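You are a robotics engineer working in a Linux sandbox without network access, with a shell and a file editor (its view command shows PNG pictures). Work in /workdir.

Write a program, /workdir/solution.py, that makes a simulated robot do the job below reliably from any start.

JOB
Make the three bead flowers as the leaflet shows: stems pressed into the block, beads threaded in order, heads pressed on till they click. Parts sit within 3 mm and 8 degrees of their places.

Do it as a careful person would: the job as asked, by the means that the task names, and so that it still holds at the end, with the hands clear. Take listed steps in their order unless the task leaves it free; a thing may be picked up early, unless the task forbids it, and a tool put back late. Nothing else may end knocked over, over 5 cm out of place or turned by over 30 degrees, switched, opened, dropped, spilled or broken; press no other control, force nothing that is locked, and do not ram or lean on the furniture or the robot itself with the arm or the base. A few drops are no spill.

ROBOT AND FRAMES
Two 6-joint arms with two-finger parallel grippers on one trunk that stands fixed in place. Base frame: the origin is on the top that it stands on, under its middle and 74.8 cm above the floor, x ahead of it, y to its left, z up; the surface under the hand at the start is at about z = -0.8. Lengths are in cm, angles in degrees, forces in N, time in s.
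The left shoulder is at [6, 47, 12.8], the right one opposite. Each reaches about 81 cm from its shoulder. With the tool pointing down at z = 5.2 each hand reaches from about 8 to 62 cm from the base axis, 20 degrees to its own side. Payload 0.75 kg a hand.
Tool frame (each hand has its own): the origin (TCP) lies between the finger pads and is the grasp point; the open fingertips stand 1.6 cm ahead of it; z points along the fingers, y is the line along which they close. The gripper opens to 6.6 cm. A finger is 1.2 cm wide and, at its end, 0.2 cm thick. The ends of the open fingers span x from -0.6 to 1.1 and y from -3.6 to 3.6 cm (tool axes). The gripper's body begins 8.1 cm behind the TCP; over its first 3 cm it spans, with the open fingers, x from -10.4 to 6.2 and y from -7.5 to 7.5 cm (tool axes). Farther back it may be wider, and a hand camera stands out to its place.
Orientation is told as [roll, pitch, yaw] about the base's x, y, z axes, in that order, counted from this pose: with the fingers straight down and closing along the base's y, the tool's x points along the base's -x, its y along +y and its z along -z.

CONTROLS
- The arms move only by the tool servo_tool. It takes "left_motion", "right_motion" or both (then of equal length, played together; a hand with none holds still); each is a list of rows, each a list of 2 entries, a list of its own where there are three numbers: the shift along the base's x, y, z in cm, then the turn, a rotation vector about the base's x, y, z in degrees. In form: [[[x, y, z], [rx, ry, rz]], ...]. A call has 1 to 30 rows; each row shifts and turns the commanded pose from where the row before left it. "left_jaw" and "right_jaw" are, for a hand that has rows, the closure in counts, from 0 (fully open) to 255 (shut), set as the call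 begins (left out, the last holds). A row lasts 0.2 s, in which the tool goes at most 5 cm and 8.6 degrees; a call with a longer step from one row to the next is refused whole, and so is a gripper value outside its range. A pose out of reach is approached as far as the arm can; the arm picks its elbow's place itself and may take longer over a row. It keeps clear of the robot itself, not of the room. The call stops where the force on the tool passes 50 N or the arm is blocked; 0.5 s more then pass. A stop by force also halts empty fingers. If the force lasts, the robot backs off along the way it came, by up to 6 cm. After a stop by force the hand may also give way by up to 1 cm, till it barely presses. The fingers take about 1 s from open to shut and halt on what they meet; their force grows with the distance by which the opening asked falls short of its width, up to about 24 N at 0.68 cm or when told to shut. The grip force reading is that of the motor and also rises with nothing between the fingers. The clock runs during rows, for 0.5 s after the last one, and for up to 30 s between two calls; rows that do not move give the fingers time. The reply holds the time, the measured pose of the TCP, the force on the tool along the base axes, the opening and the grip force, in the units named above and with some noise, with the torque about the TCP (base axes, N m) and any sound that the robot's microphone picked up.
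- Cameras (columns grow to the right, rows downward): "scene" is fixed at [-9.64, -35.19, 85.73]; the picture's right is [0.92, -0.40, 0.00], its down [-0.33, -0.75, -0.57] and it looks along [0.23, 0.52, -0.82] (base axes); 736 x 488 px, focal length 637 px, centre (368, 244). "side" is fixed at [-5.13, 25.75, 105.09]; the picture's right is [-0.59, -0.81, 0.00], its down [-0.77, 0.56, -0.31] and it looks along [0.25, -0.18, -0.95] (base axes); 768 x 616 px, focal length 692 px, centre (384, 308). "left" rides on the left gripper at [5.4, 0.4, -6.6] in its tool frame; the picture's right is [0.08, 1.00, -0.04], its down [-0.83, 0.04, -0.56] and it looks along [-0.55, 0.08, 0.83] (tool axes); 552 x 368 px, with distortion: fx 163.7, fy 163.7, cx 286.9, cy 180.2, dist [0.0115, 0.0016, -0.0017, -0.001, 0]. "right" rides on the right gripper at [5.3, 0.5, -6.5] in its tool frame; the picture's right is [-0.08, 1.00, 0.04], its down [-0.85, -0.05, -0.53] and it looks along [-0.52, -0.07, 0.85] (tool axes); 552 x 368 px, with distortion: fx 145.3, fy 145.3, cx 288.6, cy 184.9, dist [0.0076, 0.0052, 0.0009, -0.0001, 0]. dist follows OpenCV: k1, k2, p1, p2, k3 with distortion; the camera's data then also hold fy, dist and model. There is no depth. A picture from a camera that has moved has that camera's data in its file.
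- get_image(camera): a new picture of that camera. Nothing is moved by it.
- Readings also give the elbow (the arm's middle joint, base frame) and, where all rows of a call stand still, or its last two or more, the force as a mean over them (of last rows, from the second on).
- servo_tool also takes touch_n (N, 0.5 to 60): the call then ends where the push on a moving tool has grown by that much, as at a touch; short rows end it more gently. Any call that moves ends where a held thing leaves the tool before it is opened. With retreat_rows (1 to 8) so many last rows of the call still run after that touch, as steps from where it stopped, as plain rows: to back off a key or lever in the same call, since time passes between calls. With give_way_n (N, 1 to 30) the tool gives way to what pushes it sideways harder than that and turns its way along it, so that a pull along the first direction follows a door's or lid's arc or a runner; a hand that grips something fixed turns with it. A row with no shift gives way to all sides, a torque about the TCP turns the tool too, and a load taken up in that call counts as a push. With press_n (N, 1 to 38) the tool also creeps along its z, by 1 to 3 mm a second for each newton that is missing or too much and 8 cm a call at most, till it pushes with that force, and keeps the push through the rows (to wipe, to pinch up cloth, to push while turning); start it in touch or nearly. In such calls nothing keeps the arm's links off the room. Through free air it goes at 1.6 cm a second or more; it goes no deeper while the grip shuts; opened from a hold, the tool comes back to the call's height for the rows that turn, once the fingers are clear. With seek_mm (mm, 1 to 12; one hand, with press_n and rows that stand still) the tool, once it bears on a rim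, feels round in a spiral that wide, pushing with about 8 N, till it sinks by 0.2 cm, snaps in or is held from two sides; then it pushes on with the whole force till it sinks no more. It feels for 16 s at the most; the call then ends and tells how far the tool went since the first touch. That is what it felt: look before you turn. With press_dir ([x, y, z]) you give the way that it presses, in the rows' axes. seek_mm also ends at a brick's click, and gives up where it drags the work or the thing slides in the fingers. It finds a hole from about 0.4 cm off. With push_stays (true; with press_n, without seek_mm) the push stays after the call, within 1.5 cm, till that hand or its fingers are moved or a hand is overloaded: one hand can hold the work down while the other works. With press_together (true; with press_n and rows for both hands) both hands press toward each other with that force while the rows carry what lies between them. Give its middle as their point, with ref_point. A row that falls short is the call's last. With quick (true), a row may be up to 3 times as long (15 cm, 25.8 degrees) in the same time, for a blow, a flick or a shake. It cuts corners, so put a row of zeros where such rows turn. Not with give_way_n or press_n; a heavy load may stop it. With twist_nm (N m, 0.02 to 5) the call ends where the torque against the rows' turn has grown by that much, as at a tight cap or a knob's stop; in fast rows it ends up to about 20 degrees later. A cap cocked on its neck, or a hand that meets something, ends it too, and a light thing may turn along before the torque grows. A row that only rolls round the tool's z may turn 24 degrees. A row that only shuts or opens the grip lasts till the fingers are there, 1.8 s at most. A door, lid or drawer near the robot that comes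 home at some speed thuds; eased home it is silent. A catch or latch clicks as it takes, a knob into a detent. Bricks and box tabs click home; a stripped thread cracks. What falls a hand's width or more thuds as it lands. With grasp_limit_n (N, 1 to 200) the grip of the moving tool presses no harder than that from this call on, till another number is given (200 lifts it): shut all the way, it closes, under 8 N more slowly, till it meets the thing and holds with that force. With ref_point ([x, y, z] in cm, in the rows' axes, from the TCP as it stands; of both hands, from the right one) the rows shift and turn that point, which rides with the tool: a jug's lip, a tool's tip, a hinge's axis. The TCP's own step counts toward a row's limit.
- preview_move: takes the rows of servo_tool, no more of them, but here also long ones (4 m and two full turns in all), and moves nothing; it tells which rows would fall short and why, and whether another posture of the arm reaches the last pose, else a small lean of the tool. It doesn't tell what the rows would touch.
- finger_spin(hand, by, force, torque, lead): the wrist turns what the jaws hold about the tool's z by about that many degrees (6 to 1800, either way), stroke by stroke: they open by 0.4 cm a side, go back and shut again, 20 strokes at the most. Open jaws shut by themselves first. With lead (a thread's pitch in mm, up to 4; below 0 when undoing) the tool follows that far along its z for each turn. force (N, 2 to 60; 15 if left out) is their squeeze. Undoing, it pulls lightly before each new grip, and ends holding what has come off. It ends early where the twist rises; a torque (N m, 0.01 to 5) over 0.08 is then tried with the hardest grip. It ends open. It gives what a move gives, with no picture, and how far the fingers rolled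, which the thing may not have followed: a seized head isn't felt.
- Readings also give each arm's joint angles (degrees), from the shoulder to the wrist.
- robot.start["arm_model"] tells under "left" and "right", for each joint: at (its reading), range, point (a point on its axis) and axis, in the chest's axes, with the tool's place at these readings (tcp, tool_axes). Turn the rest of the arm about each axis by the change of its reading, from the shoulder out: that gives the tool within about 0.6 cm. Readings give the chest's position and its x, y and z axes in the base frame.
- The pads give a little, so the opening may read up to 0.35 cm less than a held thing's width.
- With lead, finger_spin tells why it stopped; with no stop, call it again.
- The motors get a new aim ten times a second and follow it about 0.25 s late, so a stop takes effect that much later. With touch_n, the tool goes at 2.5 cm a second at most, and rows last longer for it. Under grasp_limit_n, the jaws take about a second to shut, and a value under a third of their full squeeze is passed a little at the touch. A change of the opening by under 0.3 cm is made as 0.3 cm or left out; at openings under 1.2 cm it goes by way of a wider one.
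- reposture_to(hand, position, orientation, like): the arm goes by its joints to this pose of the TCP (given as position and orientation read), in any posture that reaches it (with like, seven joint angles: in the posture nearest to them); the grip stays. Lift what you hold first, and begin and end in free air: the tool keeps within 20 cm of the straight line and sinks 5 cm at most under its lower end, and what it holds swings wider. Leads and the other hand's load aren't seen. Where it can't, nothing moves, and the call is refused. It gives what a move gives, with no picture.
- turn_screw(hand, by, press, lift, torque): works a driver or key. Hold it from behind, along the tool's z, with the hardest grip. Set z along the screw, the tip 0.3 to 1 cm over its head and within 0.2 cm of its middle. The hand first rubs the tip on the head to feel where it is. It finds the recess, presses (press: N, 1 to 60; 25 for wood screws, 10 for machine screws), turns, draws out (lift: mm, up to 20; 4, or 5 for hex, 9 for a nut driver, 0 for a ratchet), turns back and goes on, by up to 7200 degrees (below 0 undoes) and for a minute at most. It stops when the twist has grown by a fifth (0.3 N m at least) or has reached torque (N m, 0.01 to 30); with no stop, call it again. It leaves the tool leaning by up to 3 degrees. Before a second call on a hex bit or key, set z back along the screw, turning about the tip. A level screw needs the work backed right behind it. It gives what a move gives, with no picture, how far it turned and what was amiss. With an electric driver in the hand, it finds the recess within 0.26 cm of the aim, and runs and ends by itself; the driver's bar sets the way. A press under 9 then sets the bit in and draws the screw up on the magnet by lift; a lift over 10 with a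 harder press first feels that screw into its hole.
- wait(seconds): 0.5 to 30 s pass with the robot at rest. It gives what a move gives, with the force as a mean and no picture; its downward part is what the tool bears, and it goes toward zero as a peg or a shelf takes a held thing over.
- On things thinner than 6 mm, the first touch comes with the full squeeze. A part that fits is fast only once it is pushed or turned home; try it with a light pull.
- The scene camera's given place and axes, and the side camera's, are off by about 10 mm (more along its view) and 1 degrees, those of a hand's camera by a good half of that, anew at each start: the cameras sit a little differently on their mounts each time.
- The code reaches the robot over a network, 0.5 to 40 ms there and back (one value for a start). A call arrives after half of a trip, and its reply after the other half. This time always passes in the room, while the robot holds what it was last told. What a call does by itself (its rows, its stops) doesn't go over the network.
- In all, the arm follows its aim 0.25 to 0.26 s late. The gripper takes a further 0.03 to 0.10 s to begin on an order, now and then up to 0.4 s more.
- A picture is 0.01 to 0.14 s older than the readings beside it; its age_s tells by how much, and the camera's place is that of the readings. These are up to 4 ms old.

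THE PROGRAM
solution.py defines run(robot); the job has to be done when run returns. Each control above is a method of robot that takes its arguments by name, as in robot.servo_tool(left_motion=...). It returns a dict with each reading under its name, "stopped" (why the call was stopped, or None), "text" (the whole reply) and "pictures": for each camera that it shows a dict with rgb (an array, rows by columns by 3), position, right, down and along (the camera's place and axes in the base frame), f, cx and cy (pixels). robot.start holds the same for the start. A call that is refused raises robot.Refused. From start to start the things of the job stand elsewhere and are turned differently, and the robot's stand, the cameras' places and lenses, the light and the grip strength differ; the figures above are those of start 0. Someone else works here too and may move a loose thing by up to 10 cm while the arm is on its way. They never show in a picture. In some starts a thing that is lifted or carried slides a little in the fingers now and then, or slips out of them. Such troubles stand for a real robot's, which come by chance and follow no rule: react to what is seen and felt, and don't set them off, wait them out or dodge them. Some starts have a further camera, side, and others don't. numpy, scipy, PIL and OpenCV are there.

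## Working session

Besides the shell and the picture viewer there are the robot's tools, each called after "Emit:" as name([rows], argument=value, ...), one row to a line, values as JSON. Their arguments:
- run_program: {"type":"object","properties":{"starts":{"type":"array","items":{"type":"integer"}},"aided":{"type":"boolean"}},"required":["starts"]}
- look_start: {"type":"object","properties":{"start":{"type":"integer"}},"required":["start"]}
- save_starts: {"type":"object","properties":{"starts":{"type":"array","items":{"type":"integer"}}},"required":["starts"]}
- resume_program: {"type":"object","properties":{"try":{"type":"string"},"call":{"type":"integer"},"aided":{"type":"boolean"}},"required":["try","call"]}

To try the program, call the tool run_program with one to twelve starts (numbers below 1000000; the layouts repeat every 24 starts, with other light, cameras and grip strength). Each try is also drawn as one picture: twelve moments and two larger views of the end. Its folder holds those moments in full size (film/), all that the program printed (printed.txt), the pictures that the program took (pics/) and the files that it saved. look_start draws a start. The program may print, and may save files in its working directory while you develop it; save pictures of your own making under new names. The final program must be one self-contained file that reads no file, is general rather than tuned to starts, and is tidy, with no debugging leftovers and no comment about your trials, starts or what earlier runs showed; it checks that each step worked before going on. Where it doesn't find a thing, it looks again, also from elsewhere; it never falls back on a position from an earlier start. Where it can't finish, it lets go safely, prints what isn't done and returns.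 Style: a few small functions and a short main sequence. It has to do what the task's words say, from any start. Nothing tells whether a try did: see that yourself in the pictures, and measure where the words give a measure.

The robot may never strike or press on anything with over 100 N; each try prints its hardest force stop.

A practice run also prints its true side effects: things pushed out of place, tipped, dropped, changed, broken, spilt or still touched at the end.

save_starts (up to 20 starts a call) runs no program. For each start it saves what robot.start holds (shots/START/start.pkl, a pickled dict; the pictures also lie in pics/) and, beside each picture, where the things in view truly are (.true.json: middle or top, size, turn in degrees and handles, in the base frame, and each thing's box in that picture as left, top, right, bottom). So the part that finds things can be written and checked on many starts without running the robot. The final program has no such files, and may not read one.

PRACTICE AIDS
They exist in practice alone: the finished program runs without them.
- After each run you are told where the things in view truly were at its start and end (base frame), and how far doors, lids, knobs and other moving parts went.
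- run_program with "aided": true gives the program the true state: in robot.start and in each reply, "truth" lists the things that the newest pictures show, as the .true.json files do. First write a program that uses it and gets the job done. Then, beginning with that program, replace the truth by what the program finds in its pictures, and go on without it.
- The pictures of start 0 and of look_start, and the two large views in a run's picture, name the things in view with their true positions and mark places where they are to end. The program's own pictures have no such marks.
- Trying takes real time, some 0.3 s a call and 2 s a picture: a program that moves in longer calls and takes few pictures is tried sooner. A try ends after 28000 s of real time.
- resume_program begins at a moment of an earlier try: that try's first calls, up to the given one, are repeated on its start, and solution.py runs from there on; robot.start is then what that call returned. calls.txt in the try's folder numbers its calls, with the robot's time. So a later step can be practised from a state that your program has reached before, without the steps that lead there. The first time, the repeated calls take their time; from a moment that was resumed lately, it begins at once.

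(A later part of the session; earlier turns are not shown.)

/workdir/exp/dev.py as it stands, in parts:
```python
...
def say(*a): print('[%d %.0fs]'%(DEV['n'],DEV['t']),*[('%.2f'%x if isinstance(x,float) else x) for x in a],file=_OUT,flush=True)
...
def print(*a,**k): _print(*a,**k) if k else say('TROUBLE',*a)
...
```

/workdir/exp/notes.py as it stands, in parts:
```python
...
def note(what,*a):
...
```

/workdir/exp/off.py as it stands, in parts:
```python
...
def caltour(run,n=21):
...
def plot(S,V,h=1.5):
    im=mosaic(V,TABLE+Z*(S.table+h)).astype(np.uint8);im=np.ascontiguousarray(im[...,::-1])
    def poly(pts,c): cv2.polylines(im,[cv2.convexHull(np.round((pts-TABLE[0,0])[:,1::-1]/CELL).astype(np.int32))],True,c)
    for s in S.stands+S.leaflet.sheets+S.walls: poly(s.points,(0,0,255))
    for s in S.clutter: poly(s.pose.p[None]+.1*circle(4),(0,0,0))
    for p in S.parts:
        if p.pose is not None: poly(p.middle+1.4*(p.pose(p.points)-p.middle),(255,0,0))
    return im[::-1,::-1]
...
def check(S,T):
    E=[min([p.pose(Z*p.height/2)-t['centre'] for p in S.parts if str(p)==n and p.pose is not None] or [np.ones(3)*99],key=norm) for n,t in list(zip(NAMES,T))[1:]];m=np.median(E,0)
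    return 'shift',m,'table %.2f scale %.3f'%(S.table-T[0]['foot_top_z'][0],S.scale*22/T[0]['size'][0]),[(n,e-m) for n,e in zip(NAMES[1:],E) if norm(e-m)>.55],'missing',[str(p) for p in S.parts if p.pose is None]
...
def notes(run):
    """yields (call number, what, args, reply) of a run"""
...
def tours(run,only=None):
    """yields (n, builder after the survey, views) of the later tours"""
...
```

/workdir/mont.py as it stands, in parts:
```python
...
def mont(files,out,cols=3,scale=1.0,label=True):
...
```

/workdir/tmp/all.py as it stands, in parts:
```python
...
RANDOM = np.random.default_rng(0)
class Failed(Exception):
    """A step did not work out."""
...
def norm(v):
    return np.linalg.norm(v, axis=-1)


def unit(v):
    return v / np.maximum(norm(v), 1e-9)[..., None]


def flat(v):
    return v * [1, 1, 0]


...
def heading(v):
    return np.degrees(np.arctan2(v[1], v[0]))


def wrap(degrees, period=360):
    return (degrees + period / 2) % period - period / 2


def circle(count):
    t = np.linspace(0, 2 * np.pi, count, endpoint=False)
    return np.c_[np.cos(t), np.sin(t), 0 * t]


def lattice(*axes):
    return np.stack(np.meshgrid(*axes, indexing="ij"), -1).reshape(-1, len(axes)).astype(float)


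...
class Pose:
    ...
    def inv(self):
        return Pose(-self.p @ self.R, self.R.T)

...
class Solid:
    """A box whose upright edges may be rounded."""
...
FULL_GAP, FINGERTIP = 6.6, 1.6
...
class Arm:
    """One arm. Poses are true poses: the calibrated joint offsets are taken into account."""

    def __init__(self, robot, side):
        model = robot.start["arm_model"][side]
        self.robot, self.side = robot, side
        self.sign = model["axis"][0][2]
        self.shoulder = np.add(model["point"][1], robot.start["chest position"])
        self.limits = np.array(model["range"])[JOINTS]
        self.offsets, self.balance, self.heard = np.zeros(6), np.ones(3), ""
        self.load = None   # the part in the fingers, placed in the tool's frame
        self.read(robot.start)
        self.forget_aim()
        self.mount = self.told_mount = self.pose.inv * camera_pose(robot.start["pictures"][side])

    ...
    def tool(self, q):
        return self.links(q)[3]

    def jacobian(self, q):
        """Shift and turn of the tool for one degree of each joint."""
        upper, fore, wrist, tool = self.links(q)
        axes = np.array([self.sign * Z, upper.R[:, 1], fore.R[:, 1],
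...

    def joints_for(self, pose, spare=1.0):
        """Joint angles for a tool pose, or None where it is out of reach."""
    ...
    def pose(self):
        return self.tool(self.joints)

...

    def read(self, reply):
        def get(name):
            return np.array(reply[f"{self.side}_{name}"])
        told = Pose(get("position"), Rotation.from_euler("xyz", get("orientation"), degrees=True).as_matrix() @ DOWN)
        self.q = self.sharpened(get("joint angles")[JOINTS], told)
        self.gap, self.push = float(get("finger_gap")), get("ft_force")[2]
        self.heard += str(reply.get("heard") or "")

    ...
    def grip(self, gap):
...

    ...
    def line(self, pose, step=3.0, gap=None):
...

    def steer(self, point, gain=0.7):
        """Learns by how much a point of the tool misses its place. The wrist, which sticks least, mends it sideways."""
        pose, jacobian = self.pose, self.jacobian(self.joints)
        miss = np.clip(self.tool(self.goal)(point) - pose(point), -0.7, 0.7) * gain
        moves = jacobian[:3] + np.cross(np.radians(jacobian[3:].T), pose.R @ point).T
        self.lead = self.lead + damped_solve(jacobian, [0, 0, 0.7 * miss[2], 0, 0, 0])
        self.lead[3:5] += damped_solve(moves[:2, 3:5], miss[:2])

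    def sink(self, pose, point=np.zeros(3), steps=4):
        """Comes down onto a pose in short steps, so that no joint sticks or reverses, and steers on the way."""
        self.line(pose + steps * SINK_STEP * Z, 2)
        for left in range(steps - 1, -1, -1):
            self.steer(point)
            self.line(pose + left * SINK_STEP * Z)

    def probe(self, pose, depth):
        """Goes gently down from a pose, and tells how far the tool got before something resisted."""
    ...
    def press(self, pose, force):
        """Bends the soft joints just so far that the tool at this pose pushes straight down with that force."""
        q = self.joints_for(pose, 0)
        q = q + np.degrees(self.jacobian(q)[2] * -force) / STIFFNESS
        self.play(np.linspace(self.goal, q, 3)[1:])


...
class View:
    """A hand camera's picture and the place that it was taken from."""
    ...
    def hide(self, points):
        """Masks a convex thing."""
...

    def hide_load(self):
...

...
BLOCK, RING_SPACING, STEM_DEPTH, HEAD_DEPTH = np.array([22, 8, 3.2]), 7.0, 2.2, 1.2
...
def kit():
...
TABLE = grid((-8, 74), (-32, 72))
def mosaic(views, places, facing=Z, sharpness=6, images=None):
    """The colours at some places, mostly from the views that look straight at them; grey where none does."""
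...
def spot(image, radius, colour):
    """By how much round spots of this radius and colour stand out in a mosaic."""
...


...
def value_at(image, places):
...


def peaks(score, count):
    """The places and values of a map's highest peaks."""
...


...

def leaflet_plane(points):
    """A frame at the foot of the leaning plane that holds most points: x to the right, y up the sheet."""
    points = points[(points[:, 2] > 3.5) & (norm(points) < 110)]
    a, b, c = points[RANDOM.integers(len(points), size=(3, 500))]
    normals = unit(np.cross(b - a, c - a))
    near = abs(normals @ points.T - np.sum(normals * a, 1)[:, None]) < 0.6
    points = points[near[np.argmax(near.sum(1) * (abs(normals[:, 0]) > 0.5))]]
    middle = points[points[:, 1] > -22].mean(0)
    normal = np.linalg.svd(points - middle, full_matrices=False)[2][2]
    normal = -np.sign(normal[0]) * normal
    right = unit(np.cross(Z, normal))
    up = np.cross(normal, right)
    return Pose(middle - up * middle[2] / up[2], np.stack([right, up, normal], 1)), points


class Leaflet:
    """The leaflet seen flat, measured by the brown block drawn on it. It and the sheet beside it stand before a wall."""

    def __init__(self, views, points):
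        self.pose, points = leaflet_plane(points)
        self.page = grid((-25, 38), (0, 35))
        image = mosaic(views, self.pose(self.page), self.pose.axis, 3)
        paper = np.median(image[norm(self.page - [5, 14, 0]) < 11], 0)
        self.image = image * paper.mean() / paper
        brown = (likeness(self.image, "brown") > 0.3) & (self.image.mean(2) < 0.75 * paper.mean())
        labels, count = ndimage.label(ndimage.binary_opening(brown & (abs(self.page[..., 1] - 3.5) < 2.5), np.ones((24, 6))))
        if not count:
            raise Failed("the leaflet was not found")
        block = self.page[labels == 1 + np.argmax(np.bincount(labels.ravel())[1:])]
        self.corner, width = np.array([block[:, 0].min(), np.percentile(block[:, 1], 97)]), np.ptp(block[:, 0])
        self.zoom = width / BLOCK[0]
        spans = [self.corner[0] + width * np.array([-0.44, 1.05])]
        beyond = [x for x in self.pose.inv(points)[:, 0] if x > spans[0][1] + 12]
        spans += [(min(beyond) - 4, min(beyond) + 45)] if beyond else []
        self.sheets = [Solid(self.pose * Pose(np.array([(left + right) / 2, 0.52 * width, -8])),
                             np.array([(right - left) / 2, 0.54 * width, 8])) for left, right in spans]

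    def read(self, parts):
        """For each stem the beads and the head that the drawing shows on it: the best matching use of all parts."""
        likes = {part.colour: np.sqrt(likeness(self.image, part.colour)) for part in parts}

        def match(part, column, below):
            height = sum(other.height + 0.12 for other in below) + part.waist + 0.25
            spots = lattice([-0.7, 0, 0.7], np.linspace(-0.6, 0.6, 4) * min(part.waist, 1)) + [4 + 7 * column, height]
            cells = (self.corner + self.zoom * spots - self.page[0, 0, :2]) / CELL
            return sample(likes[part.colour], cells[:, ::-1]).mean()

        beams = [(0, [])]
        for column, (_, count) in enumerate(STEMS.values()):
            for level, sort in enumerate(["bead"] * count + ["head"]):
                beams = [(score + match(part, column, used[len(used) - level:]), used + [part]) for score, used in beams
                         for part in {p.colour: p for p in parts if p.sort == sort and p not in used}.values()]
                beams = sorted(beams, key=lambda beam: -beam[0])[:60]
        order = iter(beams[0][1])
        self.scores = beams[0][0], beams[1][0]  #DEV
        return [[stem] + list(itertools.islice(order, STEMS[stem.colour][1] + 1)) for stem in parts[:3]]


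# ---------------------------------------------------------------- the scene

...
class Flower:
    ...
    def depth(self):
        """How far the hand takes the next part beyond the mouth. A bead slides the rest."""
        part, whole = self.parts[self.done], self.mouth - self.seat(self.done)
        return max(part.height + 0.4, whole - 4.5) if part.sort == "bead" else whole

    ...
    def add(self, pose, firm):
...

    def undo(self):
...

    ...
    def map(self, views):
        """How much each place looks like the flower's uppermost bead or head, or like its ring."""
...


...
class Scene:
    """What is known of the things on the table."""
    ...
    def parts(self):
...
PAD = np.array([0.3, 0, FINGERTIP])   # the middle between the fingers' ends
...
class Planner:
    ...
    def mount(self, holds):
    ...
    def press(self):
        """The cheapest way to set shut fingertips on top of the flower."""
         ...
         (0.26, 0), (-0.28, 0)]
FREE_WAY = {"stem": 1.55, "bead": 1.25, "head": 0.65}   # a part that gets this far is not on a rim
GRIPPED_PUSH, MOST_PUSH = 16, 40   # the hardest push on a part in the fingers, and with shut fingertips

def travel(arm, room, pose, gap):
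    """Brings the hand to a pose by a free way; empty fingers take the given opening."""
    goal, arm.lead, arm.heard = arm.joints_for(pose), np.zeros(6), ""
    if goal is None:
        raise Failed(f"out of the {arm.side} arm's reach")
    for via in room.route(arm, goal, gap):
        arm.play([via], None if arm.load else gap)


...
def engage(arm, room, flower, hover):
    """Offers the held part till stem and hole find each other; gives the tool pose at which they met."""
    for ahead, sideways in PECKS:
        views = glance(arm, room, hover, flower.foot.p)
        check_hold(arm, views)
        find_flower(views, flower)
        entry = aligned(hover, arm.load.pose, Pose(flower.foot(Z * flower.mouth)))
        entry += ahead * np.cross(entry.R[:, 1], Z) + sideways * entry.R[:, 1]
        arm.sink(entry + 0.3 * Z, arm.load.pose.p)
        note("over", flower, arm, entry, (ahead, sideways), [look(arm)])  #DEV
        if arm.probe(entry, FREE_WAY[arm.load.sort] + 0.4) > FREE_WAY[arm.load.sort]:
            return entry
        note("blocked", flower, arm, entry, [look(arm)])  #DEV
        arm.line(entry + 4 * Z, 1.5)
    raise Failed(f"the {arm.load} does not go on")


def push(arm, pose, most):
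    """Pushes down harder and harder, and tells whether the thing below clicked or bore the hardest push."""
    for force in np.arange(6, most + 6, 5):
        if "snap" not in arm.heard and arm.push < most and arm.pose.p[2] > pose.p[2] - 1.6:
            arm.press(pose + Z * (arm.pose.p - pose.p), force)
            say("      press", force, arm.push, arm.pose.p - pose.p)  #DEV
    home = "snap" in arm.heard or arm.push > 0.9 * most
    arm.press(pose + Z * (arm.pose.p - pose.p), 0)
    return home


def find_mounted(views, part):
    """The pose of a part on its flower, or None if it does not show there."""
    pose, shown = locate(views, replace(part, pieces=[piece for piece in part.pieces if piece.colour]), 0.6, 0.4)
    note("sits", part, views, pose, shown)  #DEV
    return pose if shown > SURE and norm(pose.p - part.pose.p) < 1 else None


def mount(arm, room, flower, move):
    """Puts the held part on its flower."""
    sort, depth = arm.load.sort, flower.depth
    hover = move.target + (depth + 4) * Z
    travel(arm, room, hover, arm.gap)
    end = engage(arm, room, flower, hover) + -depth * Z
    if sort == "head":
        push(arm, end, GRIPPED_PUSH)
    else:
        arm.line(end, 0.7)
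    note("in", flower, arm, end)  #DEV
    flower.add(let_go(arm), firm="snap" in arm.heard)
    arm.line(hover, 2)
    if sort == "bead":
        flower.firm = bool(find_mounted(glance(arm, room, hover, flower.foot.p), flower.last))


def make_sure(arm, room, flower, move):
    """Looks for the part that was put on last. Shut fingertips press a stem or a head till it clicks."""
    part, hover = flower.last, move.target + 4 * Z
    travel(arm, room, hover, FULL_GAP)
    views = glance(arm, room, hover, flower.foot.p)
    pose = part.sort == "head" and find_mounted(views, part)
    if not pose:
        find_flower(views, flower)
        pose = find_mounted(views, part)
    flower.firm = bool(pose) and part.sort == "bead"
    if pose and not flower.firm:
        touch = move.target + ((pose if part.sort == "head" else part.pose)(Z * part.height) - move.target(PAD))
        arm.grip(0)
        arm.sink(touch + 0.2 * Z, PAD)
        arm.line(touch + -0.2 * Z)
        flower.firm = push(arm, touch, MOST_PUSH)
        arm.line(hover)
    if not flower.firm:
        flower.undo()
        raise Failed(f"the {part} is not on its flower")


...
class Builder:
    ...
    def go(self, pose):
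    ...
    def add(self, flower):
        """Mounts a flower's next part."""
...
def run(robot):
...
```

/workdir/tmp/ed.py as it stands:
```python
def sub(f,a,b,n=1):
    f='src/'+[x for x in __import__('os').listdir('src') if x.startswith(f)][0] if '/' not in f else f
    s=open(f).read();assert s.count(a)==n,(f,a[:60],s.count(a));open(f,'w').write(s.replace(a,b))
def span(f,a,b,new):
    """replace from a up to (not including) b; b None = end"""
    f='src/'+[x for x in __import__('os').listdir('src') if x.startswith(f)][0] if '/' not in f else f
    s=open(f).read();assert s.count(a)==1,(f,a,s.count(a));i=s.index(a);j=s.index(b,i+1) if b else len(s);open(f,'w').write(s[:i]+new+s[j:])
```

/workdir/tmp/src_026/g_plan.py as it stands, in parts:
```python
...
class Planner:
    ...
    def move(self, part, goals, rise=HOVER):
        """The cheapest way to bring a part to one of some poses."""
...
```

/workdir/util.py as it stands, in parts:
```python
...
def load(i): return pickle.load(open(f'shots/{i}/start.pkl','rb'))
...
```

```bash
cd /workdir && grep -n -A14 'MOVE .*stem.*PRESS' runs/031_start103/out.txt | grep -E 'MOVE|press|snap|TROUBLE' | cut -c1-120 | head -50; python - <<'E'
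import glob,re,numpy as np
o=[]
for f in glob.glob('runs/03[01]*/out.txt')+glob.glob('runs/029*/out.txt'):
    L=open(f).read().split('\n');cur=None;r=[]
    for i,l in enumerate(L):
        if 'MOVE' in l: cur=l
        if 'snap' in l and cur and 'stem' in cur and 'press' in L[i+1]:
            m=re.findall(r'-?\d+\.?\d*',L[i+1].split('press')[1]);r.append('%s/%.0f/%.2f'%(m[0],float(m[1]),np.hypot(float(m[2]),float(m[3]))))
    print(f[5:17],*r,end=' | ')
E
```

```text
35:[101 123s] MOVE yellow stem left shift 0.75 PRESS -> [26.89  6.07 10.84] 0
38-[116 136s]       press 6 12.30 [ 0.03 -0.08  0.15]
39-[117 137s]       press 11 15.20 [-0.04  0.01  0.14]
40-[118 138s]       press 16 20.60 [-0.09 -0.02  0.13]
41-[119 139s]    !! ['heard: snap']
42-[119 139s]       press 21 22.30 [-0.09  0.06  0.03]
43-[121 141s] MOVE orange stem left mount 2.52 [49.16 34.64 10.47] 10 -> [39.93  3.03 11.09] 11
51:[158 174s] MOVE orange stem left shift 2.48 PRESS -> [39.57  3.12 14.06] 10
54-[173 187s]       press 6 2.30 [-0.13  0.24  0.09]
55-[174 188s]       press 11 11.40 [-0.18  0.25  0.08]
56-[175 188s]       press 16 18.10 [-0.18  0.27  0.08]
57-[176 189s]       press 21 16.40 [-0.23  0.33  0.09]
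58-[177 190s]       press 26 22.30 [-0.24  0.33  0.08]
59-[178 191s]       press 31 25.40 [-0.25  0.32  0.08]
60-[179 192s]       press 36 27.10 [-0.25  0.31  0.08]
61-[180 193s]       press 41 34.10 [-0.27  0.31  0.08]
62-[182 195s] TROUBLE Trouble with the orange stem: the orange stem is not on its flower
90:[266 295s] MOVE orange stem left shift 2.49 PRESS -> [39.55  3.14 14.15] 10
93-[281 308s]       press 6 7.50 [-0.06  0.03  0.13]
94-[282 309s]       press 11 14.20 [-0.14  0.24  0.1 ]
95-[283 310s]       press 16 17.40 [-0.23  0.3   0.09]
96-[284 310s]       press 21 19.30 [-0.24  0.33  0.08]
97-[285 311s]       press 26 27.40 [-0.24  0.33  0.08]
98-[286 312s]       press 31 24.00 [-0.24  0.33  0.07]
99-[287 313s]       press 36 32.00 [-0.25  0.32  0.07]
100-[288 314s]       press 41 33.50 [-0.26  0.32  0.07]
101-[290 316s] TROUBLE Trouble with the orange stem: the orange stem is not on its flower
137:[390 432s] MOVE orange stem left shift 2.43 PRESS -> [39.49  3.21 14.1 ] 10
140-[405 445s]       press 6 2.30 [-0.25  0.19  0.13]
141-[406 446s]       press 11 11.20 [-0.21  0.26  0.13]
142-[407 447s]       press 16 15.60 [-0.23  0.28  0.12]
143-[408 448s]       press 21 18.00 [-0.23  0.27  0.12]
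144-[409 449s]       press 26 22.80 [-0.23  0.27  0.11]
145-[410 450s]       press 31 28.70 [-0.24  0.27  0.11]
146-[411 451s]       press 36 31.80 [-0.24  0.27  0.11]
147-[412 452s]       press 41 35.90 [-0.25  0.26  0.1 ]
148-[414 454s] TROUBLE Trouble with the orange stem: the orange stem is not on its flower
183:[513 564s] MOVE orange stem left shift 2.37 PRESS -> [39.53  3.4  14.06] 10
186-[528 578s]       press 6 7.50 [-0.03 -0.01  0.23]
187-[529 578s]       press 11 12.40 [-0.14  0.19  0.21]
188-[530 579s]       press 16 17.60 [-0.17  0.24  0.2 ]
189-[531 580s]       press 21 22.60 [-0.17  0.34  0.21]
190-[532 581s]    !! ['heard: snap']
191-[532 581s]       press 26 25.10 [-0.16  0.28  0.11]
192-[534 583s] MOVE green stem left mount 1.93 [54.67 34.8  11.46] 0 -> [33.26  4.61 12.07] 1
200:[573 618s] MOVE green stem left shift 1.19 PRESS -> [33.23  4.62 15.14] 0
203-[588 631s]       press 6 3.70 [-0.06  0.12  0.27]
204-[589 632s]       press 11 12.90 [-0.09  0.08  0.26]
205-[590 633s]       press 16 15.70 [-0.06  0.1   0.25]
206-[591 634s]       press 21 20.50 [-0.01  0.12  0.24]
030_start91/ 11/15/0.14 11/13/0.07 | 030_start111 16/20/0.07 16/16/0.16 21/20/0.15 | 030_start94/ 6/7/0.05 6/10/0.11 6/10/0.05 | 030_start90/ 16/19/0.17 21/26/0.06 21/23/0.09 | 031_start106 16/17/0.12 21/24/0.06 16/20/0.04 | 031_start118 21/22/0.19 21/23/0.09 21/24/0.08 | 030_start95/ 26/25/0.05 31/25/0.17 31/28/0.06 | 031_start107 16/20/0.06 21/24/0.08 31/29/0.05 | 031_start103 21/22/0.11 26/25/0.32 26/27/0.09 | 031_start102 16/17/0.06 11/15/0.02 11/15/0.04 | 031_start104 16/17/0.03 11/14/0.03 16/20/0.02 | 030_start108 26/26/0.12 26/31/0.09 26/27/0.05 | 031_start101 21/21/0.07 21/24/0.16 26/31/0.07 | 031_start98/ 26/27/0.06 26/25/0.30 31/30/0.13 | 031_start100 11/12/0.12 21/23/0.01 21/24/0.09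 | 031_start119 11/14/0.05 16/16/0.14 6/1/0.04 | 031_start96/ 26/29/0.13 31/28/0.24 26/25/0.09 | 031_start97/ 26/26/0.15 21/23/0.21 16/16/0.14 | 030_start93/ 6/8/0.12 11/14/0.04 6/9/0.04 | 030_start109 16/17/0.10 11/15/0.05 11/13/0.07 | 030_start92/ 16/18/0.08 16/16/0.19 16/16/0.10 | 029_start88/ 11/14/0.22 16/21/0.17 16/16/0.13 | 029_start86/ 11/15/0.07 11/12/0.19 16/19/0.16 | 029_start85/ 16/16/0.21 11/14/0.08 11/15/0.04 | 029_start89/ 11/16/0.07 11/12/0.04 11/15/0.04 | 029_start84/ 16/18/0.04 11/13/0.19 11/14/0.12 | 029_start87/ 16/17/0.05 21/20/0.09 | 
```

```bash
cd /workdir && export OMP_NUM_THREADS=1 OPENBLAS_NUM_THREADS=1 && cat > tmp/e1.py <<'E'
exec(open('tmp/ed.py').read())
# one microphone
sub('a_','''the calibrated joint offsets are taken into account."""
''','''the calibrated joint offsets are taken into account."""
    heard = ""   # what the robot's microphone picked up since the last part was offered to a flower
''')
sub('a_','self.offsets, self.balance, self.heard = np.zeros(6), np.ones(3), ""','self.offsets, self.balance = np.zeros(6), np.ones(3)')
sub('a_','self.heard += ','Arm.heard += ')
sub('a_','def steer(self, point, gain=0.7):','def steer(self, point, goal, gain=0.7):')
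sub('a_','np.clip(self.tool(self.goal)(point) - pose(point)','np.clip(goal(point) - pose(point)')
sub('a_','self.steer(point)','self.steer(point, self.tool(self.goal))')
span('a_','        """Bends the soft joints','        q = q + np.degrees(self.jacobian(q)[2]','''        """Bends the soft joints just so far that the tool pushes straight down through a pose with that force."""
        pose += Z * (self.pose.p - pose.p)
        self.steer(FINGERTIP * Z, pose)
        q = self.joints_for(pose, 0)
''')
span('h_','FREE_WAY =','GRIPPED_PUSH, MOST','''FREE_WAY = {"stem": 1.55, "bead": 0.7, "head": 0.65}    # a part that gets this far is not on a rim
PROBE_WAY = {"stem": 1.95, "bead": 1.95, "head": 1.05}
''')
sub('h_','goal, arm.lead, arm.heard = arm.joints_for(pose), np.zeros(6), ""','goal, arm.lead = arm.joints_for(pose), np.zeros(6)')
sub('h_','gives the tool pose at which they met."""','gives the tool pose at which to let go."""')
span('h_','        if arm.probe(entry, FREE','        note("blocked"','''        way = arm.probe(entry, PROBE_WAY[arm.load.sort])
        if way > FREE_WAY[arm.load.sort]:
            return entry + -Z * (min(way, flower.depth) if arm.load.sort == "bead" else flower.depth)
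''')
span('h_','def push(','def find_mounted','''def push(arm, pose, most):
    """Pushes down harder and harder, till the thing below clicks."""
    for force in np.arange(6, 1.3 * most, 4):
        if "snap" not in Arm.heard and arm.push < most and arm.pose.p[2] > pose.p[2] - 1.6:
            arm.press(pose, force)
            say("      press", force, arm.push, arm.pose.p - pose.p)  #DEV
    arm.press(pose, 0)


''')
span('h_','    sort, depth = arm.load.sort','    if sort == "head":','''    sort, hover, Arm.heard = arm.load.sort, move.target + (flower.depth + 4) * Z, ""
    travel(arm, room, hover, arm.gap)
    end = engage(arm, room, flower, hover)
''')
sub('h_','firm="snap" in arm.heard','firm="snap" in Arm.heard')
span('h_','    flower.firm = bool(pose) and part.sort',None,'''    if not pose:
        flower.undo()
        raise Failed(f"the {part} is not on its flower")
    if part.sort != "bead":
        touch = move.target + ((pose if part.sort == "head" else part.pose)(Z * part.height) - move.target(PAD))
        arm.grip(0)
        arm.sink(touch + 0.2 * Z, PAD)
        arm.line(touch + -0.2 * Z)
        push(arm, touch, MOST_PUSH)
        arm.line(hover)
        if "snap" not in Arm.heard:
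            raise Failed(f"the {part} did not click")
    flower.firm = True
''')
sub('f_','return max(part.height + 0.4, whole - 4.5) if','return max(2.5, whole - 4.5) if')
E
python tmp/e1.py; grep -h TROUBLE runs/029*/out.txt runs/03[01]*/out.txt | sed 's/.*TROUBLE//; s/Trouble with the [a-z]* [a-z]*://; s/the [a-z]* \(bead\|head\|stem\)/\1/' | cut -c1-70 | sort | uniq -c | sort -rn | head -20; grep -l 'block is no longer' runs/029*/out.txt runs/03[01]*/out.txt
```

```text
     26   the block is no longer where it was
     19  The three flowers are made.
     14   bead is not in sight
     11   stem is not in sight
      7   no way to get at head
      5   the robot is in its own way
      5   the fingers have no good hold of bead
      4   the block was not found
      4   stem is not on its flower
      4   head is not in sight
      3   stem does not go on
      3   bead is no longer where it was
      2   stopped in row 2 (left hand): the force on the tool passed its limit
      2   bead is not on its flower
      1  Stopped: stem could not be mounted. Not mounted: green bead, orange b
      1  Stopped: head could not be mounted. Not mounted: red head, white head
      1  Stopped: head could not be mounted. Not mounted: blue head, red head,
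      1  Stopped: head could not be handled. Not mounted: red head.
      1  Stopped: head could not be handled. Not mounted: blue head, red head,
      1  Stopped: bead could not be mounted. Not mounted: blue head, white bea
runs/029_start84/out.txt
runs/030_start95/out.txt
runs/031_start102/out.txt
runs/031_start104/out.txt
runs/031_start107/out.txt
runs/031_start119/out.txt
```

```bash
cd /workdir && for r in 030_start95 031_start102 031_start104 031_start107 031_start119; do echo $r; grep -B1 'block is no longer' runs/$r/out.txt | grep column | cut -c1-130; done; grep -B1 'no longer where' runs/029*/out.txt runs/03[01]*/out.txt | grep ' see ' | cut -c6-140; grep -h ' column ' runs/029*/out.txt runs/03[01]*/out.txt | wc -l
```

```text
030_start95
[862 822s]    column [-0.1   0.04 -0.01] lean [-0.  -0.3] share 0.17 [0.5 0.  0.1 0.  0.2] err [nan nan nan] None
[916 896s]    column [-0.12  0.01 -0.12] lean [ 0.1 -0.6] share 0.21 [0.5 0.  0.2 0.  0.2] err [nan nan nan] None
[970 964s]    column [-0.07 -0.03 -0.06] lean [ 0.4 -0.6] share 0.21 [0.5 0.  0.2 0.  0.1] err [nan nan nan] None
[1024 1047s]    column [-0.12 -0.02 -0.07] lean [ 0.2 -0.7] share 0.19 [0.5 0.  0.2 0.  0.1] err [nan nan nan] None
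[1074 1117s]    column [ 0.03  0.03 -0.05] lean [-0.2  0.1] share 0.18 [0.5 0.  0.1 0.  0.2] err [nan nan nan] None
[1128 1193s]    column [-0.1  -0.03 -0.06] lean [ 0.3 -0.6] share 0.20 [0.5 0.  0.2 0.  0.1] err [nan nan nan] None
031_start102
[312 314s]    column [-0.34 -0.08  0.03] lean [-0.  0.] share 0.11 [0.  0.  0.3 0.1] err [nan nan nan] None
031_start104
[361 354s]    column [0.04 0.34 0.01] lean [ 0.1 -0.1] share 0.18 [0.2 0.2 0.2] err [nan nan nan] None
031_start107
[598 570s]    column [-0.61  0.4   0.02] lean [ 0.1 -0. ] share 0.03 [0.  0.  0.  0.  0.1] err [nan nan nan] None
031_start119
[260 290s]    column [-0.08 -0.54 -0.  ] lean [0.1 0.1] share 0.13 [0.1 0.1 0.2] err [nan nan nan] None
[382 442s]    column [-0.04 -0.01  0.  ] lean [-0.  0.] share 0.37 [0.6 0.  0.  0. ] err [nan nan nan] None
029_start86/out.txt-[319 304s]    see 3 moved [-0.38 -0.31  0.  ] lean 0.01 cert 0.03 err [nan nan nan] None
029_start87/out.txt-[269 306s]    see 3 moved [-0.55 -0.13 -0.15] lean 0.88 cert 0.21 err [nan nan nan] None
030_start111/out.txt-[423 404s]    see 3 moved [-0.68 -0.6  -0.07] lean 0.01 cert 0.07 err [nan nan nan] None
030_start92/out.txt-[756 715s]    see 3 moved [ 1.05 -0.29 -0.65] lean 0.06 cert 0.00 err [nan nan nan] None
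030_start93/out.txt-[282 269s]    see 3 moved [-0.74 -0.37  0.01] lean 0.03 cert 0.03 err [nan nan nan] None
667
```

```bash
cd /workdir && export OMP_NUM_THREADS=1 OPENBLAS_NUM_THREADS=1 && cat > tmp/fb.py <<'E'
"""block maps on later tours"""
exec(open('exp/off.py').read())
from multiprocessing import Pool
say=lambda *a:None
def fmap(self, views, mode):
    levels=[(self.foot.p,1.8,self.parts[0].colour)]+[(part.middle,part.radius,part.colour) for part in self.parts[1:self.done]]
    if mode==0: return self.map(views)
    m=[spot(mosaic(views, TABLE + Z * p, sharpness=3 if mode==1 else 1), r, c) for p,r,c in levels]
    return np.mean(m,0)
def cands(views,flowers,mode):
    first, second, third = (fmap(flower,views,mode) + 0.02 for flower in flowers)
    spacing=RING_SPACING * flowers[0].scale;found=[]
    for place, score in peaks(second, 30):
        scores = score * value_at(first, place - spacing * circle(120)) * value_at(third, place + spacing * circle(120))
        found.append((scores.max(), place, 3.0 * scores.argmax()))
    return sorted(found,key=lambda x:-x[0])
def one(run):
    out=[];seen=set()
    for n,B,V in tours(run):
        S=B.scene;key=tuple(f.done for f in S.flowers)
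        if key in seen: continue
        seen.add(key)
        for view in V:
            view.hide_load()
            for sheet in S.leaflet.sheets: view.hide(sheet.pose(lattice(np.linspace(-1, 1, 9), np.linspace(-0.7, 1, 9), [1]) * sheet.half))
        r=[]
        for mode in range(3):
            C=cands(V,S.flowers,mode);k=[i for i,c in enumerate(C) if norm(flat(c[1]-S.block.p))<1.5 and abs(wrap(c[2]-heading(S.block.R[:,0])))<10]
            r.append('%d %.1f'%(k[0],C[k[0]][0]/C[1 if k[0]==0 else 0][0]) if k else '--')
        out.append('%s %d %s %s'%(run[5:],n,key,r))
    return out
with Pool(2) as P:
    for o in P.map(one,sorted(sum([glob.glob('runs/'+a+'*') for a in sys.argv[1:]],[])),1): [print(l) for l in o]
E
time python tmp/fb.py 029 030 031
```

```text
029_start84 205 (1, 0, 1) ['0 40.1', '0 40.1', '0 55.3']
029_start84 558 (4, 1, 1) ['--', '0 14.7', '0 23.4']
029_start84 916 (4, 1, 5) ['--', '--', '--']
029_start85 840 (4, 5, 5) ['0 183.7', '0 36.9', '0 60.2']
029_start86 361 (3, 1, 1) ['0 31.9', '0 33.3', '0 38.6']
029_start87 262 (1, 0, 1) ['0 16.3', '0 16.3', '0 24.0']
030_start108 396 (1, 0, 1) ['0 242.1', '0 242.1', '0 387.1']
030_start111 468 (4, 1, 2) ['0 214.5', '0 41.7', '0 56.5']
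030_start90 357 (1, 0, 1) ['0 34.8', '0 34.8', '0 55.5']
030_start92 800 (4, 6, 5) ['0 18.2', '0 93.4', '0 166.7']
030_start93 324 (1, 1, 1) ['0 222.8', '0 222.8', '0 180.6']
030_start94 805 (5, 6, 5) ['0 13.9', '0 7.2', '0 8.9']
030_start95 908 (5, 6, 5) ['0 32.2', '0 49.3', '0 88.9']
031_start101 321 (2, 1, 1) ['0 56.6', '0 34.0', '0 45.8']
031_start102 353 (2, 1, 1) ['0 52.4', '0 46.0', '0 64.7']
031_start102 944 (4, 4, 5) ['0 67.5', '0 79.5', '0 98.2']
031_start103 228 (1, 0, 0) ['0 98.2', '0 98.2', '0 90.6']
031_start104 406 (4, 1, 1) ['0 111.7', '0 122.2', '0 175.9']
031_start107 686 (4, 1, 4) ['--', '--', '--']
031_start118 752 (4, 4, 5) ['0 11.7', '0 1.5', '0 1.5']
031_start119 305 (1, 1, 1) ['0 694.4', '0 694.4', '0 618.8']
031_start119 427 (2, 1, 1) ['0 92.0', '0 150.4', '0 174.1']
031_start119 887 (4, 4, 5) ['0 238.1', '0 93.4', '0 118.7']
031_start119 1034 (4, 6, 5) ['0 53.4', '0 41.8', '0 60.2']
031_start96 484 (4, 1, 1) ['0 485.3', '0 379.6', '0 603.0']
031_start98 789 (4, 1, 5) ['0 363.7', '0 135.5', '0 145.4']
real	1m25.589s
user	2m31.798s
sys	0m6.399s
```

```bash
cd /workdir && export OMP_NUM_THREADS=1 OPENBLAS_NUM_THREADS=1 && cat >> exp/off.py <<'E'
def between(run,lo,hi):
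    """the builder as last noted before call lo, and the views of calls lo..hi"""
    for n,w,get,L in notes(run):
        if n>lo: break
        if w in('scene','move'): g=get
    B=g()[0];A={a.side:a for a in B.arms};V=[]
    for nm,k,r in L[lo:hi+1]:
        if nm=='get_image':
            if k['camera'] in A: p=r['pictures'][k['camera']];V.append(View(dict(p,rgb=cv2.imdecode(p['rgb'],1)),A[k['camera']]))
        elif 'left_position' in r: [a.read(r) for a in A.values()]
    return B,V,L
E
cat > tmp/fb2.py <<'E'
exec(open('tmp/fb.py').read().split('def one')[0])
ims=[]
for run,lo,hi in [('031_start101',913,958),('031_start107',599,639),('031_start107',640,686),('031_start118',709,752)]:
    B,V,L=between(run,lo,hi);S=B.scene
    for view in V:
        for sheet in S.leaflet.sheets: view.hide(sheet.pose(lattice(np.linspace(-1, 1, 9), np.linspace(-0.7, 1, 9), [1]) * sheet.half))
    print(run,len(V),S.block.p,heading(S.block.R[:,0]),[f.done for f in S.flowers])
    for m in range(3): print('  ',m,[(round(float(c[0])*1e3,1),c[1][:2].tolist(),float(c[2])) for c in cands(V,S.flowers,m)[:3]])
    ims.append(plot(S,V,3.2))
mont(ims,'tmp/a.png',2)
E
python tmp/fb2.py; grep -E 'TROUBLE|block|SCENE' runs/031_start101/out.txt | tail -12 | cut -c1-150
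```

```text
031_start101 21 [26.45 21.33  2.65] -87.32969180854859 [5, 7, 6]
   0 [(149.2, [37.75, -24.25], 240.0), (148.6, [26.25, 21.5], 273.0), (112.8, [45.75, -26.0], 21.0)]
   1 [(8.1, [26.25, 21.5], 270.0), (2.4, [34.25, -27.25], 207.0), (2.3, [32.0, -27.5], 216.0)]
   2 [(9.1, [26.5, 21.75], 270.0), (2.1, [43.5, -20.5], 213.0), (1.6, [32.0, -27.5], 216.0)]
031_start107 19 [29.28 20.61  2.56] -83.48161250906104 [4, 1, 4]
   0 [(102.3, [33.25, 16.5], 285.0), (4.8, [31.5, 3.5], 60.0), (4.1, [33.75, 31.5], 66.0)]
   1 [(25.7, [33.25, 16.5], 285.0), (2.5, [31.5, 3.5], 60.0), (0.9, [33.75, 31.5], 66.0)]
   2 [(33.3, [33.0, 16.5], 291.0), (2.0, [31.5, 3.5], 60.0), (0.9, [33.5, 31.25], 60.0)]
031_start107 21 [29.28 20.61  2.56] -83.48161250906104 [4, 1, 4]
   0 [(177.3, [33.0, 16.75], 294.0), (4.7, [31.5, 2.75], 66.0), (2.1, [33.75, 31.25], 57.0)]
   1 [(34.4, [33.0, 16.75], 291.0), (2.1, [31.5, 2.75], 66.0), (0.8, [33.75, 31.25], 72.0)]
   2 [(45.6, [33.0, 16.75], 291.0), (1.9, [31.5, 2.75], 63.0), (0.6, [33.75, 31.25], 69.0)]
031_start118 20 [29.11 25.94  2.98] -85.75781331504585 [4, 4, 5]
   0 [(431.9, [29.25, 25.75], 273.0), (35.5, [28.25, 19.0], 84.0), (10.4, [57.75, 14.5], 234.0)]
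   1 [(19.7, [29.25, 25.75], 270.0), (14.9, [61.25, 19.75], 225.0), (3.8, [29.25, -16.75], 135.0)]
   2 [(20.7, [29.25, 25.75], 270.0), (14.9, [61.25, 19.75], 225.0), (3.2, [29.25, -17.75], 318.0)]
[275 281s] TROUBLE Trouble with the orange bead: the fingers have no good hold of the orange bead
[321 337s]    block 0.88
[321 337s] SCENE scale 1.03 table -0.59 missing [] lying ['red head'] [2, 1, 1]
[902 871s] TROUBLE Trouble with the red head: stopped in row 6 (left hand): the held thing left the tool; the commanded pose is now the measured one
[912 879s] TROUBLE Trouble with the red head: the red head is not on its flower
[958 937s]    block 0.05
[958 937s] TROUBLE Trouble with the red head: the block was not found
[1003 994s]    block 0.11
[1003 994s] TROUBLE Trouble with the red head: the block was not found
[1050 1053s]    block 0.09
[1050 1053s] TROUBLE Trouble with the red head: the block was not found
[1050 1053s] TROUBLE Stopped: the red head could not be handled. Not mounted: red head.
```

View /workdir/tmp/a.png

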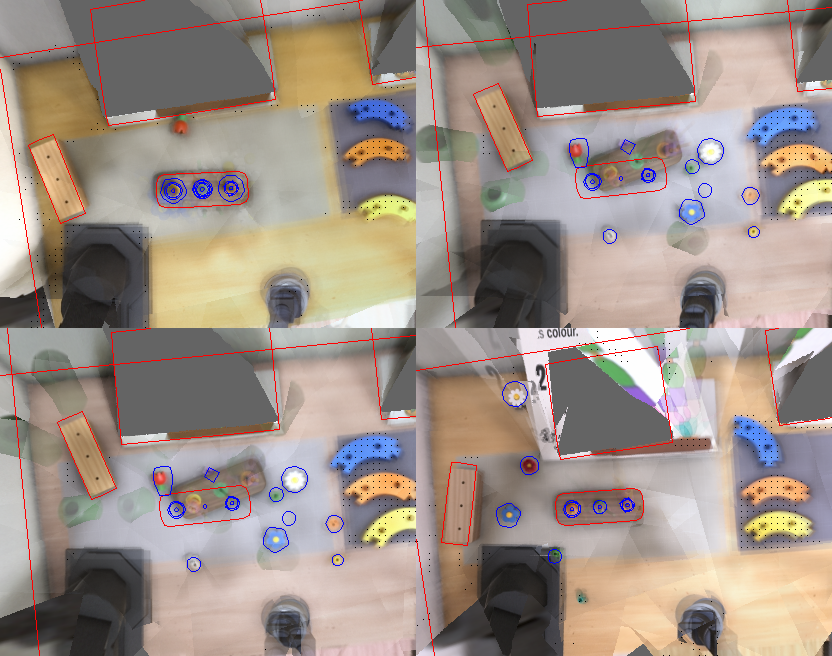

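```bash
cd /workdir && export OMP_NUM_THREADS=1 OPENBLAS_NUM_THREADS=1 && cat > tmp/lf.py <<'E'
exec(open('exp/off.py').read())
from multiprocessing import Pool
def one(run):
    A,V,T,P=caltour(run);l=Leaflet(V,P);o=l.read(kit())
    return run,l,''.join(p.colour[0] if p.colour!='purple' else 'u' for f in o for p in f)
ims=[]
with Pool(2) as Pl:
  for run,l,o in Pl.map(one,sorted(sum([glob.glob('runs/'+a+'*') for a in sys.argv[1:]],[])),1):
    print(run[-3:],'%.1f'%(l.zoom*22),'%.2f'%(l.scores[0]-l.scores[1]),'' if o=='ygopbgugyowrotpugw' else o,end=' | ')
    if run.endswith('118') or run.endswith('94') or run.endswith('101'): ims.append(cv2.resize(l.image.astype(np.uint8).transpose(1,0,2)[::-1,:,::-1],None,fx=2,fy=2))
mont(ims,'tmp/a.png',3)
E
time python tmp/lf.py 022 029 030 031 032
```

```text
t72 29.8 0.33  | t73 30.5 0.31  | t74 27.0 0.34  | t75 30.5 0.38  | t76 27.8 0.43  | t77 28.5 0.49  | t78 29.0 0.45  | t79 27.2 0.34  | t80 27.0 0.41  | t81 26.8 0.34  | t82 30.0 0.38  | t83 26.5 0.26  | t84 29.8 0.39  | t85 28.5 0.46  | t86 26.5 0.55  | t87 27.2 0.41  | t88 26.8 0.21  | t89 29.0 0.33  | 108 30.0 0.39  | 109 28.5 0.39  | 111 27.2 0.35  | t90 27.5 0.29  | t91 26.5 0.44  | t92 29.0 0.42  | t93 28.0 0.30  | t94 29.8 0.24  | t95 30.5 0.52  | 100 27.8 0.43  | 101 28.5 0.37  | 102 29.2 0.36  | 103 27.2 0.40  | 104 27.2 0.33  | 106 29.8 0.39  | 107 26.5 0.32  | 118 19.2 0.00 yogowgwgpptbouugyr | 119 30.5 0.50  | t96 29.8 0.29  | t97 30.0 0.42  | t98 27.0 0.26  | t73 30.2 0.40  | t76 27.8 0.40  | t81 26.5 0.30  | t86 26.5 0.55  | t88 26.8 0.32  | t91 26.5 0.40  | 
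real	0m48.750s
user	1m28.913s
sys	0m4.660s
```

View /workdir/tmp/a.png

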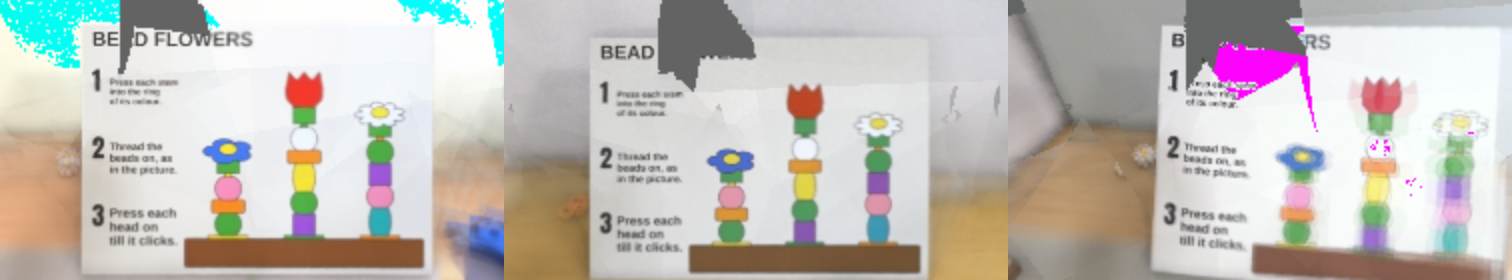

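```bash
cd /workdir && export OMP_NUM_THREADS=1 OPENBLAS_NUM_THREADS=1 && cat > tmp/lf2.py <<'E'
exec(open('exp/off.py').read())
say=lambda *a:None
ims=[]
for run in ['runs/031_start118','runs/030_start94']:
    A,V,T,P=caltour(run);pose,pts=leaflet_plane(P)
    print(len(P),len(pts),(P[:,2]>3.5).sum(),pose.p,pose.axis,[a.offsets.round(1) for a in A],[(a.mount.p-a.told_mount.p) for a in A])
    S=Scene(V,P);print(check(S,T))
    for ax in ((1,0),(0,2)):
        im=np.full((400,600,3),255,np.uint8)
        for Q,c in((P,(0,0,0)),(pts,(0,0,255))):
            for p in Q: cv2.circle(im,(int(300-p[1]*3.5),int(380-p[0]*3.5)) if ax[0] else (int(100+p[0]*5),int(350-p[2]*5)),1,c,-1)
        ims.append(im)
mont(ims,'tmp/a.png',2)
E
python tmp/lf2.py
```

```text
1505 817 1040 [41.61 33.34  0.  ] [-0.86 -0.13  0.5 ] [array([ 1.3,  0.3, -0.3, -1.9, -2.9, -0.7]), array([-0.2,  0.4, -0.2, -2. ,  0.7, -0.2])] [array([ 0.29,  0.66, -1.11]), array([ 0.53,  0.3 , -1.04])]
('shift', array([ 0.88, -0.14, -0.14]), 'table -0.18 scale 1.001', [('orange bead', array([-0.05, -0.39,  0.65])), ('teal bead', array([98.12, 99.14, 99.14])), ('green stem', array([ 0.46, -0.5 , -0.08]))], 'missing', ['teal bead'])
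1321 693 946 [41.82 25.76  0.  ] [-0.86 -0.05  0.5 ] [array([ 1.4,  0.3, -0.6, -2. , -2.7, -1.4]), array([-0.1,  0.2, -0.2, -2. ,  0.8,  0. ])] [array([-0.61,  0.36,  1.07]), array([ 0.56,  0.2 , -0.09])]
('shift', array([ 0.83, -0.04,  0.04]), 'table -0.01 scale 1.004', [('pink bead', array([-0.53, -0.33, -0.05])), ('yellow stem', array([ 0.55, -0.17, -0.07])), ('green stem', array([ 0.49, -0.33, -0.26]))], 'missing', [])
```

View /workdir/tmp/a.png

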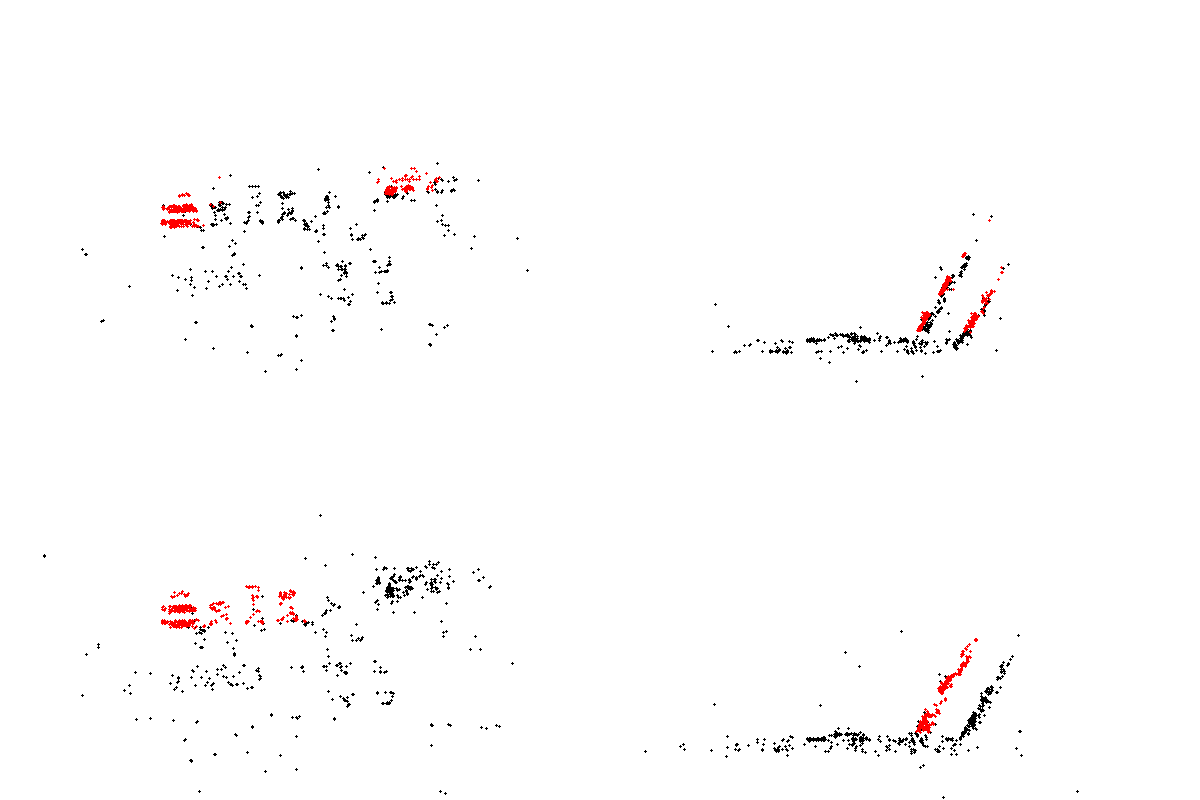

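```bash
cd /workdir && export OMP_NUM_THREADS=1 OPENBLAS_NUM_THREADS=1 && cat > tmp/e1.py <<'E'
exec(open('tmp/ed.py').read())
span('e_','def leaflet_plane','class Leaflet','''def leaflet_plane(points):
    """A frame at the foot of the leaning plane that holds most points: x to the right, y up the sheet."""
    a, b, c = points[RANDOM.integers(len(points), size=(3, 500))]
    normals = unit(np.cross(b - a, c - a))
    near = abs(normals @ points.T - np.sum(normals * a, 1)[:, None]) < 0.6
    points = points[near[np.argmax(near.sum(1) * (abs(normals[:, 0]) > 0.5))]]
    middle = points.mean(0)
    normal = np.linalg.svd(points - middle, full_matrices=False)[2][2]
    normal = -np.sign(normal[0]) * normal
    right = unit(np.cross(Z, normal))
    up = np.cross(normal, right)
    return Pose(middle - up * middle[2] / up[2], np.stack([right, up, normal], 1))


''')
sub('e_','''        self.pose, points = leaflet_plane(points)
''','''        points = points[(points[:, 2] > 3.5) & (norm(points) < 110)]
        self.pose = leaflet_plane(points[points[:, 1] > -15])
''')
span('e_','        spans = [self.corner[0]','    def read','''        spans = [(*self.corner[0] + width * np.array([-0.44, 1.05]), 0)]
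        beside = [(x, z) for x, _, z in self.pose.inv(points) if x > spans[0][1] + 12 and abs(z) < 8]
        if len(beside) > 5:
            left = np.percentile(beside, 2, axis=0)[0]
            spans.append((left - 4, left + 45, np.median(beside, 0)[1]))
        self.spans = spans  #DEV
        self.sheets = [Solid(self.pose * Pose(np.array([(left + right) / 2, 0.52 * width, forth - 8])),
                             np.array([(right - left) / 2, 0.54 * width, 8])) for left, right, forth in spans]

''')
sub('e_','''        order = iter(beams[0][1])
        self.scores = beams[0][0], beams[1][0]  #DEV
''','''        self.scores = beams[0][0], beams[1][0]  #DEV
        if beams[0][0] < beams[1][0] + 0.08:
            raise Failed("the leaflet could not be read")
        order = iter(beams[0][1])
''')
E
python tmp/e1.py; sed -i "s/print(run\[-3:\],'%.1f'%(l.zoom\*22),/print(run[-3:],'%.1f'%(l.zoom*22),[round(l.pose([x,0,0])[1]) for x in (l.spans[0][1],l.spans[-1][0])],'%.0f %.1f'%(l.spans[0][1],l.spans[-1][2]),/" tmp/lf.py; python tmp/lf.py 022 029 030 031
```

```text
t72 29.8 [-14, 29] 30 0.0 0.33  | t73 30.2 [-10, -30] 31 0.2 0.35  | t74 27.0 [-10, -34] 27 0.8 0.39  | t75 30.5 [4, -20] 29 -0.2 0.41  | t76 27.8 [-7, -32] 29 -0.0 0.43  | t77 28.5 [3, -22] 29 -0.4 0.49  | t78 29.0 [-9, -32] 31 -1.1 0.43  | t79 27.2 [-17, -35] 28 -0.1 0.34  | t80 27.2 [-6, -30] 26 -1.4 0.33  | t81 26.8 [3, -24] 28 -0.4 0.37  | t82 30.2 [-10, -31] 33 1.1 0.41  | t83 26.2 [2, -24] 28 0.3 0.42  | t84 29.8 [-1, -21] 28 1.2 0.43  | t85 28.8 [-3, -19] 32 -0.4 0.32  | t86 26.8 [-3, -29] 26 0.5 0.56  | t87 27.2 [-6, -32] 29 -0.3 0.41  | t88 27.0 [4, -19] 24 1.6 0.35  | t89 28.8 [2, -21] 28 1.0 0.40  | 108 30.0 [-1, -21] 29 1.2 0.40  | 109 28.5 [-3, -19] 32 -0.8 0.37  | 111 27.2 [-6, -32] 26 -0.6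 0.36  | t90 27.5 [-8, -32] 27 -0.9 0.34  | t91 26.5 [-15, 24] 23 0.0 0.44  | t92 29.0 [-13, 30] 28 0.0 0.42  | t93 28.0 [-7, -26] 26 -0.9 0.35  | t94 29.8 [-3, -19] 29 -5.3 0.24  | t95 30.5 [-15, -30] 32 -1.4 0.51  | 100 27.8 [-7, -32] 26 -0.1 0.37  | 101 28.5 [3, -21] 28 0.2 0.34  | 102 29.2 [-9, 33] 33 0.0 0.35  | 103 27.2 [-17, -35] 29 0.0 0.40  | 104 27.5 [-6, -28] 23 -1.0 0.25  | 106 30.0 [-10, -32] 30 0.8 0.38  | 107 26.5 [2, -24] 29 0.4 0.29  | 118 29.5 [-3, -19] 32 -5.4 0.48  | 119 30.8 [-15, -31] 33 -1.1 0.51  | t96 29.8 [-14, 29] 31 0.0 0.29  | t97 30.0 [-10, -29] 31 0.1 0.42  | t98 27.0 [-10, -35] 29 0.8 0.35  | 
```

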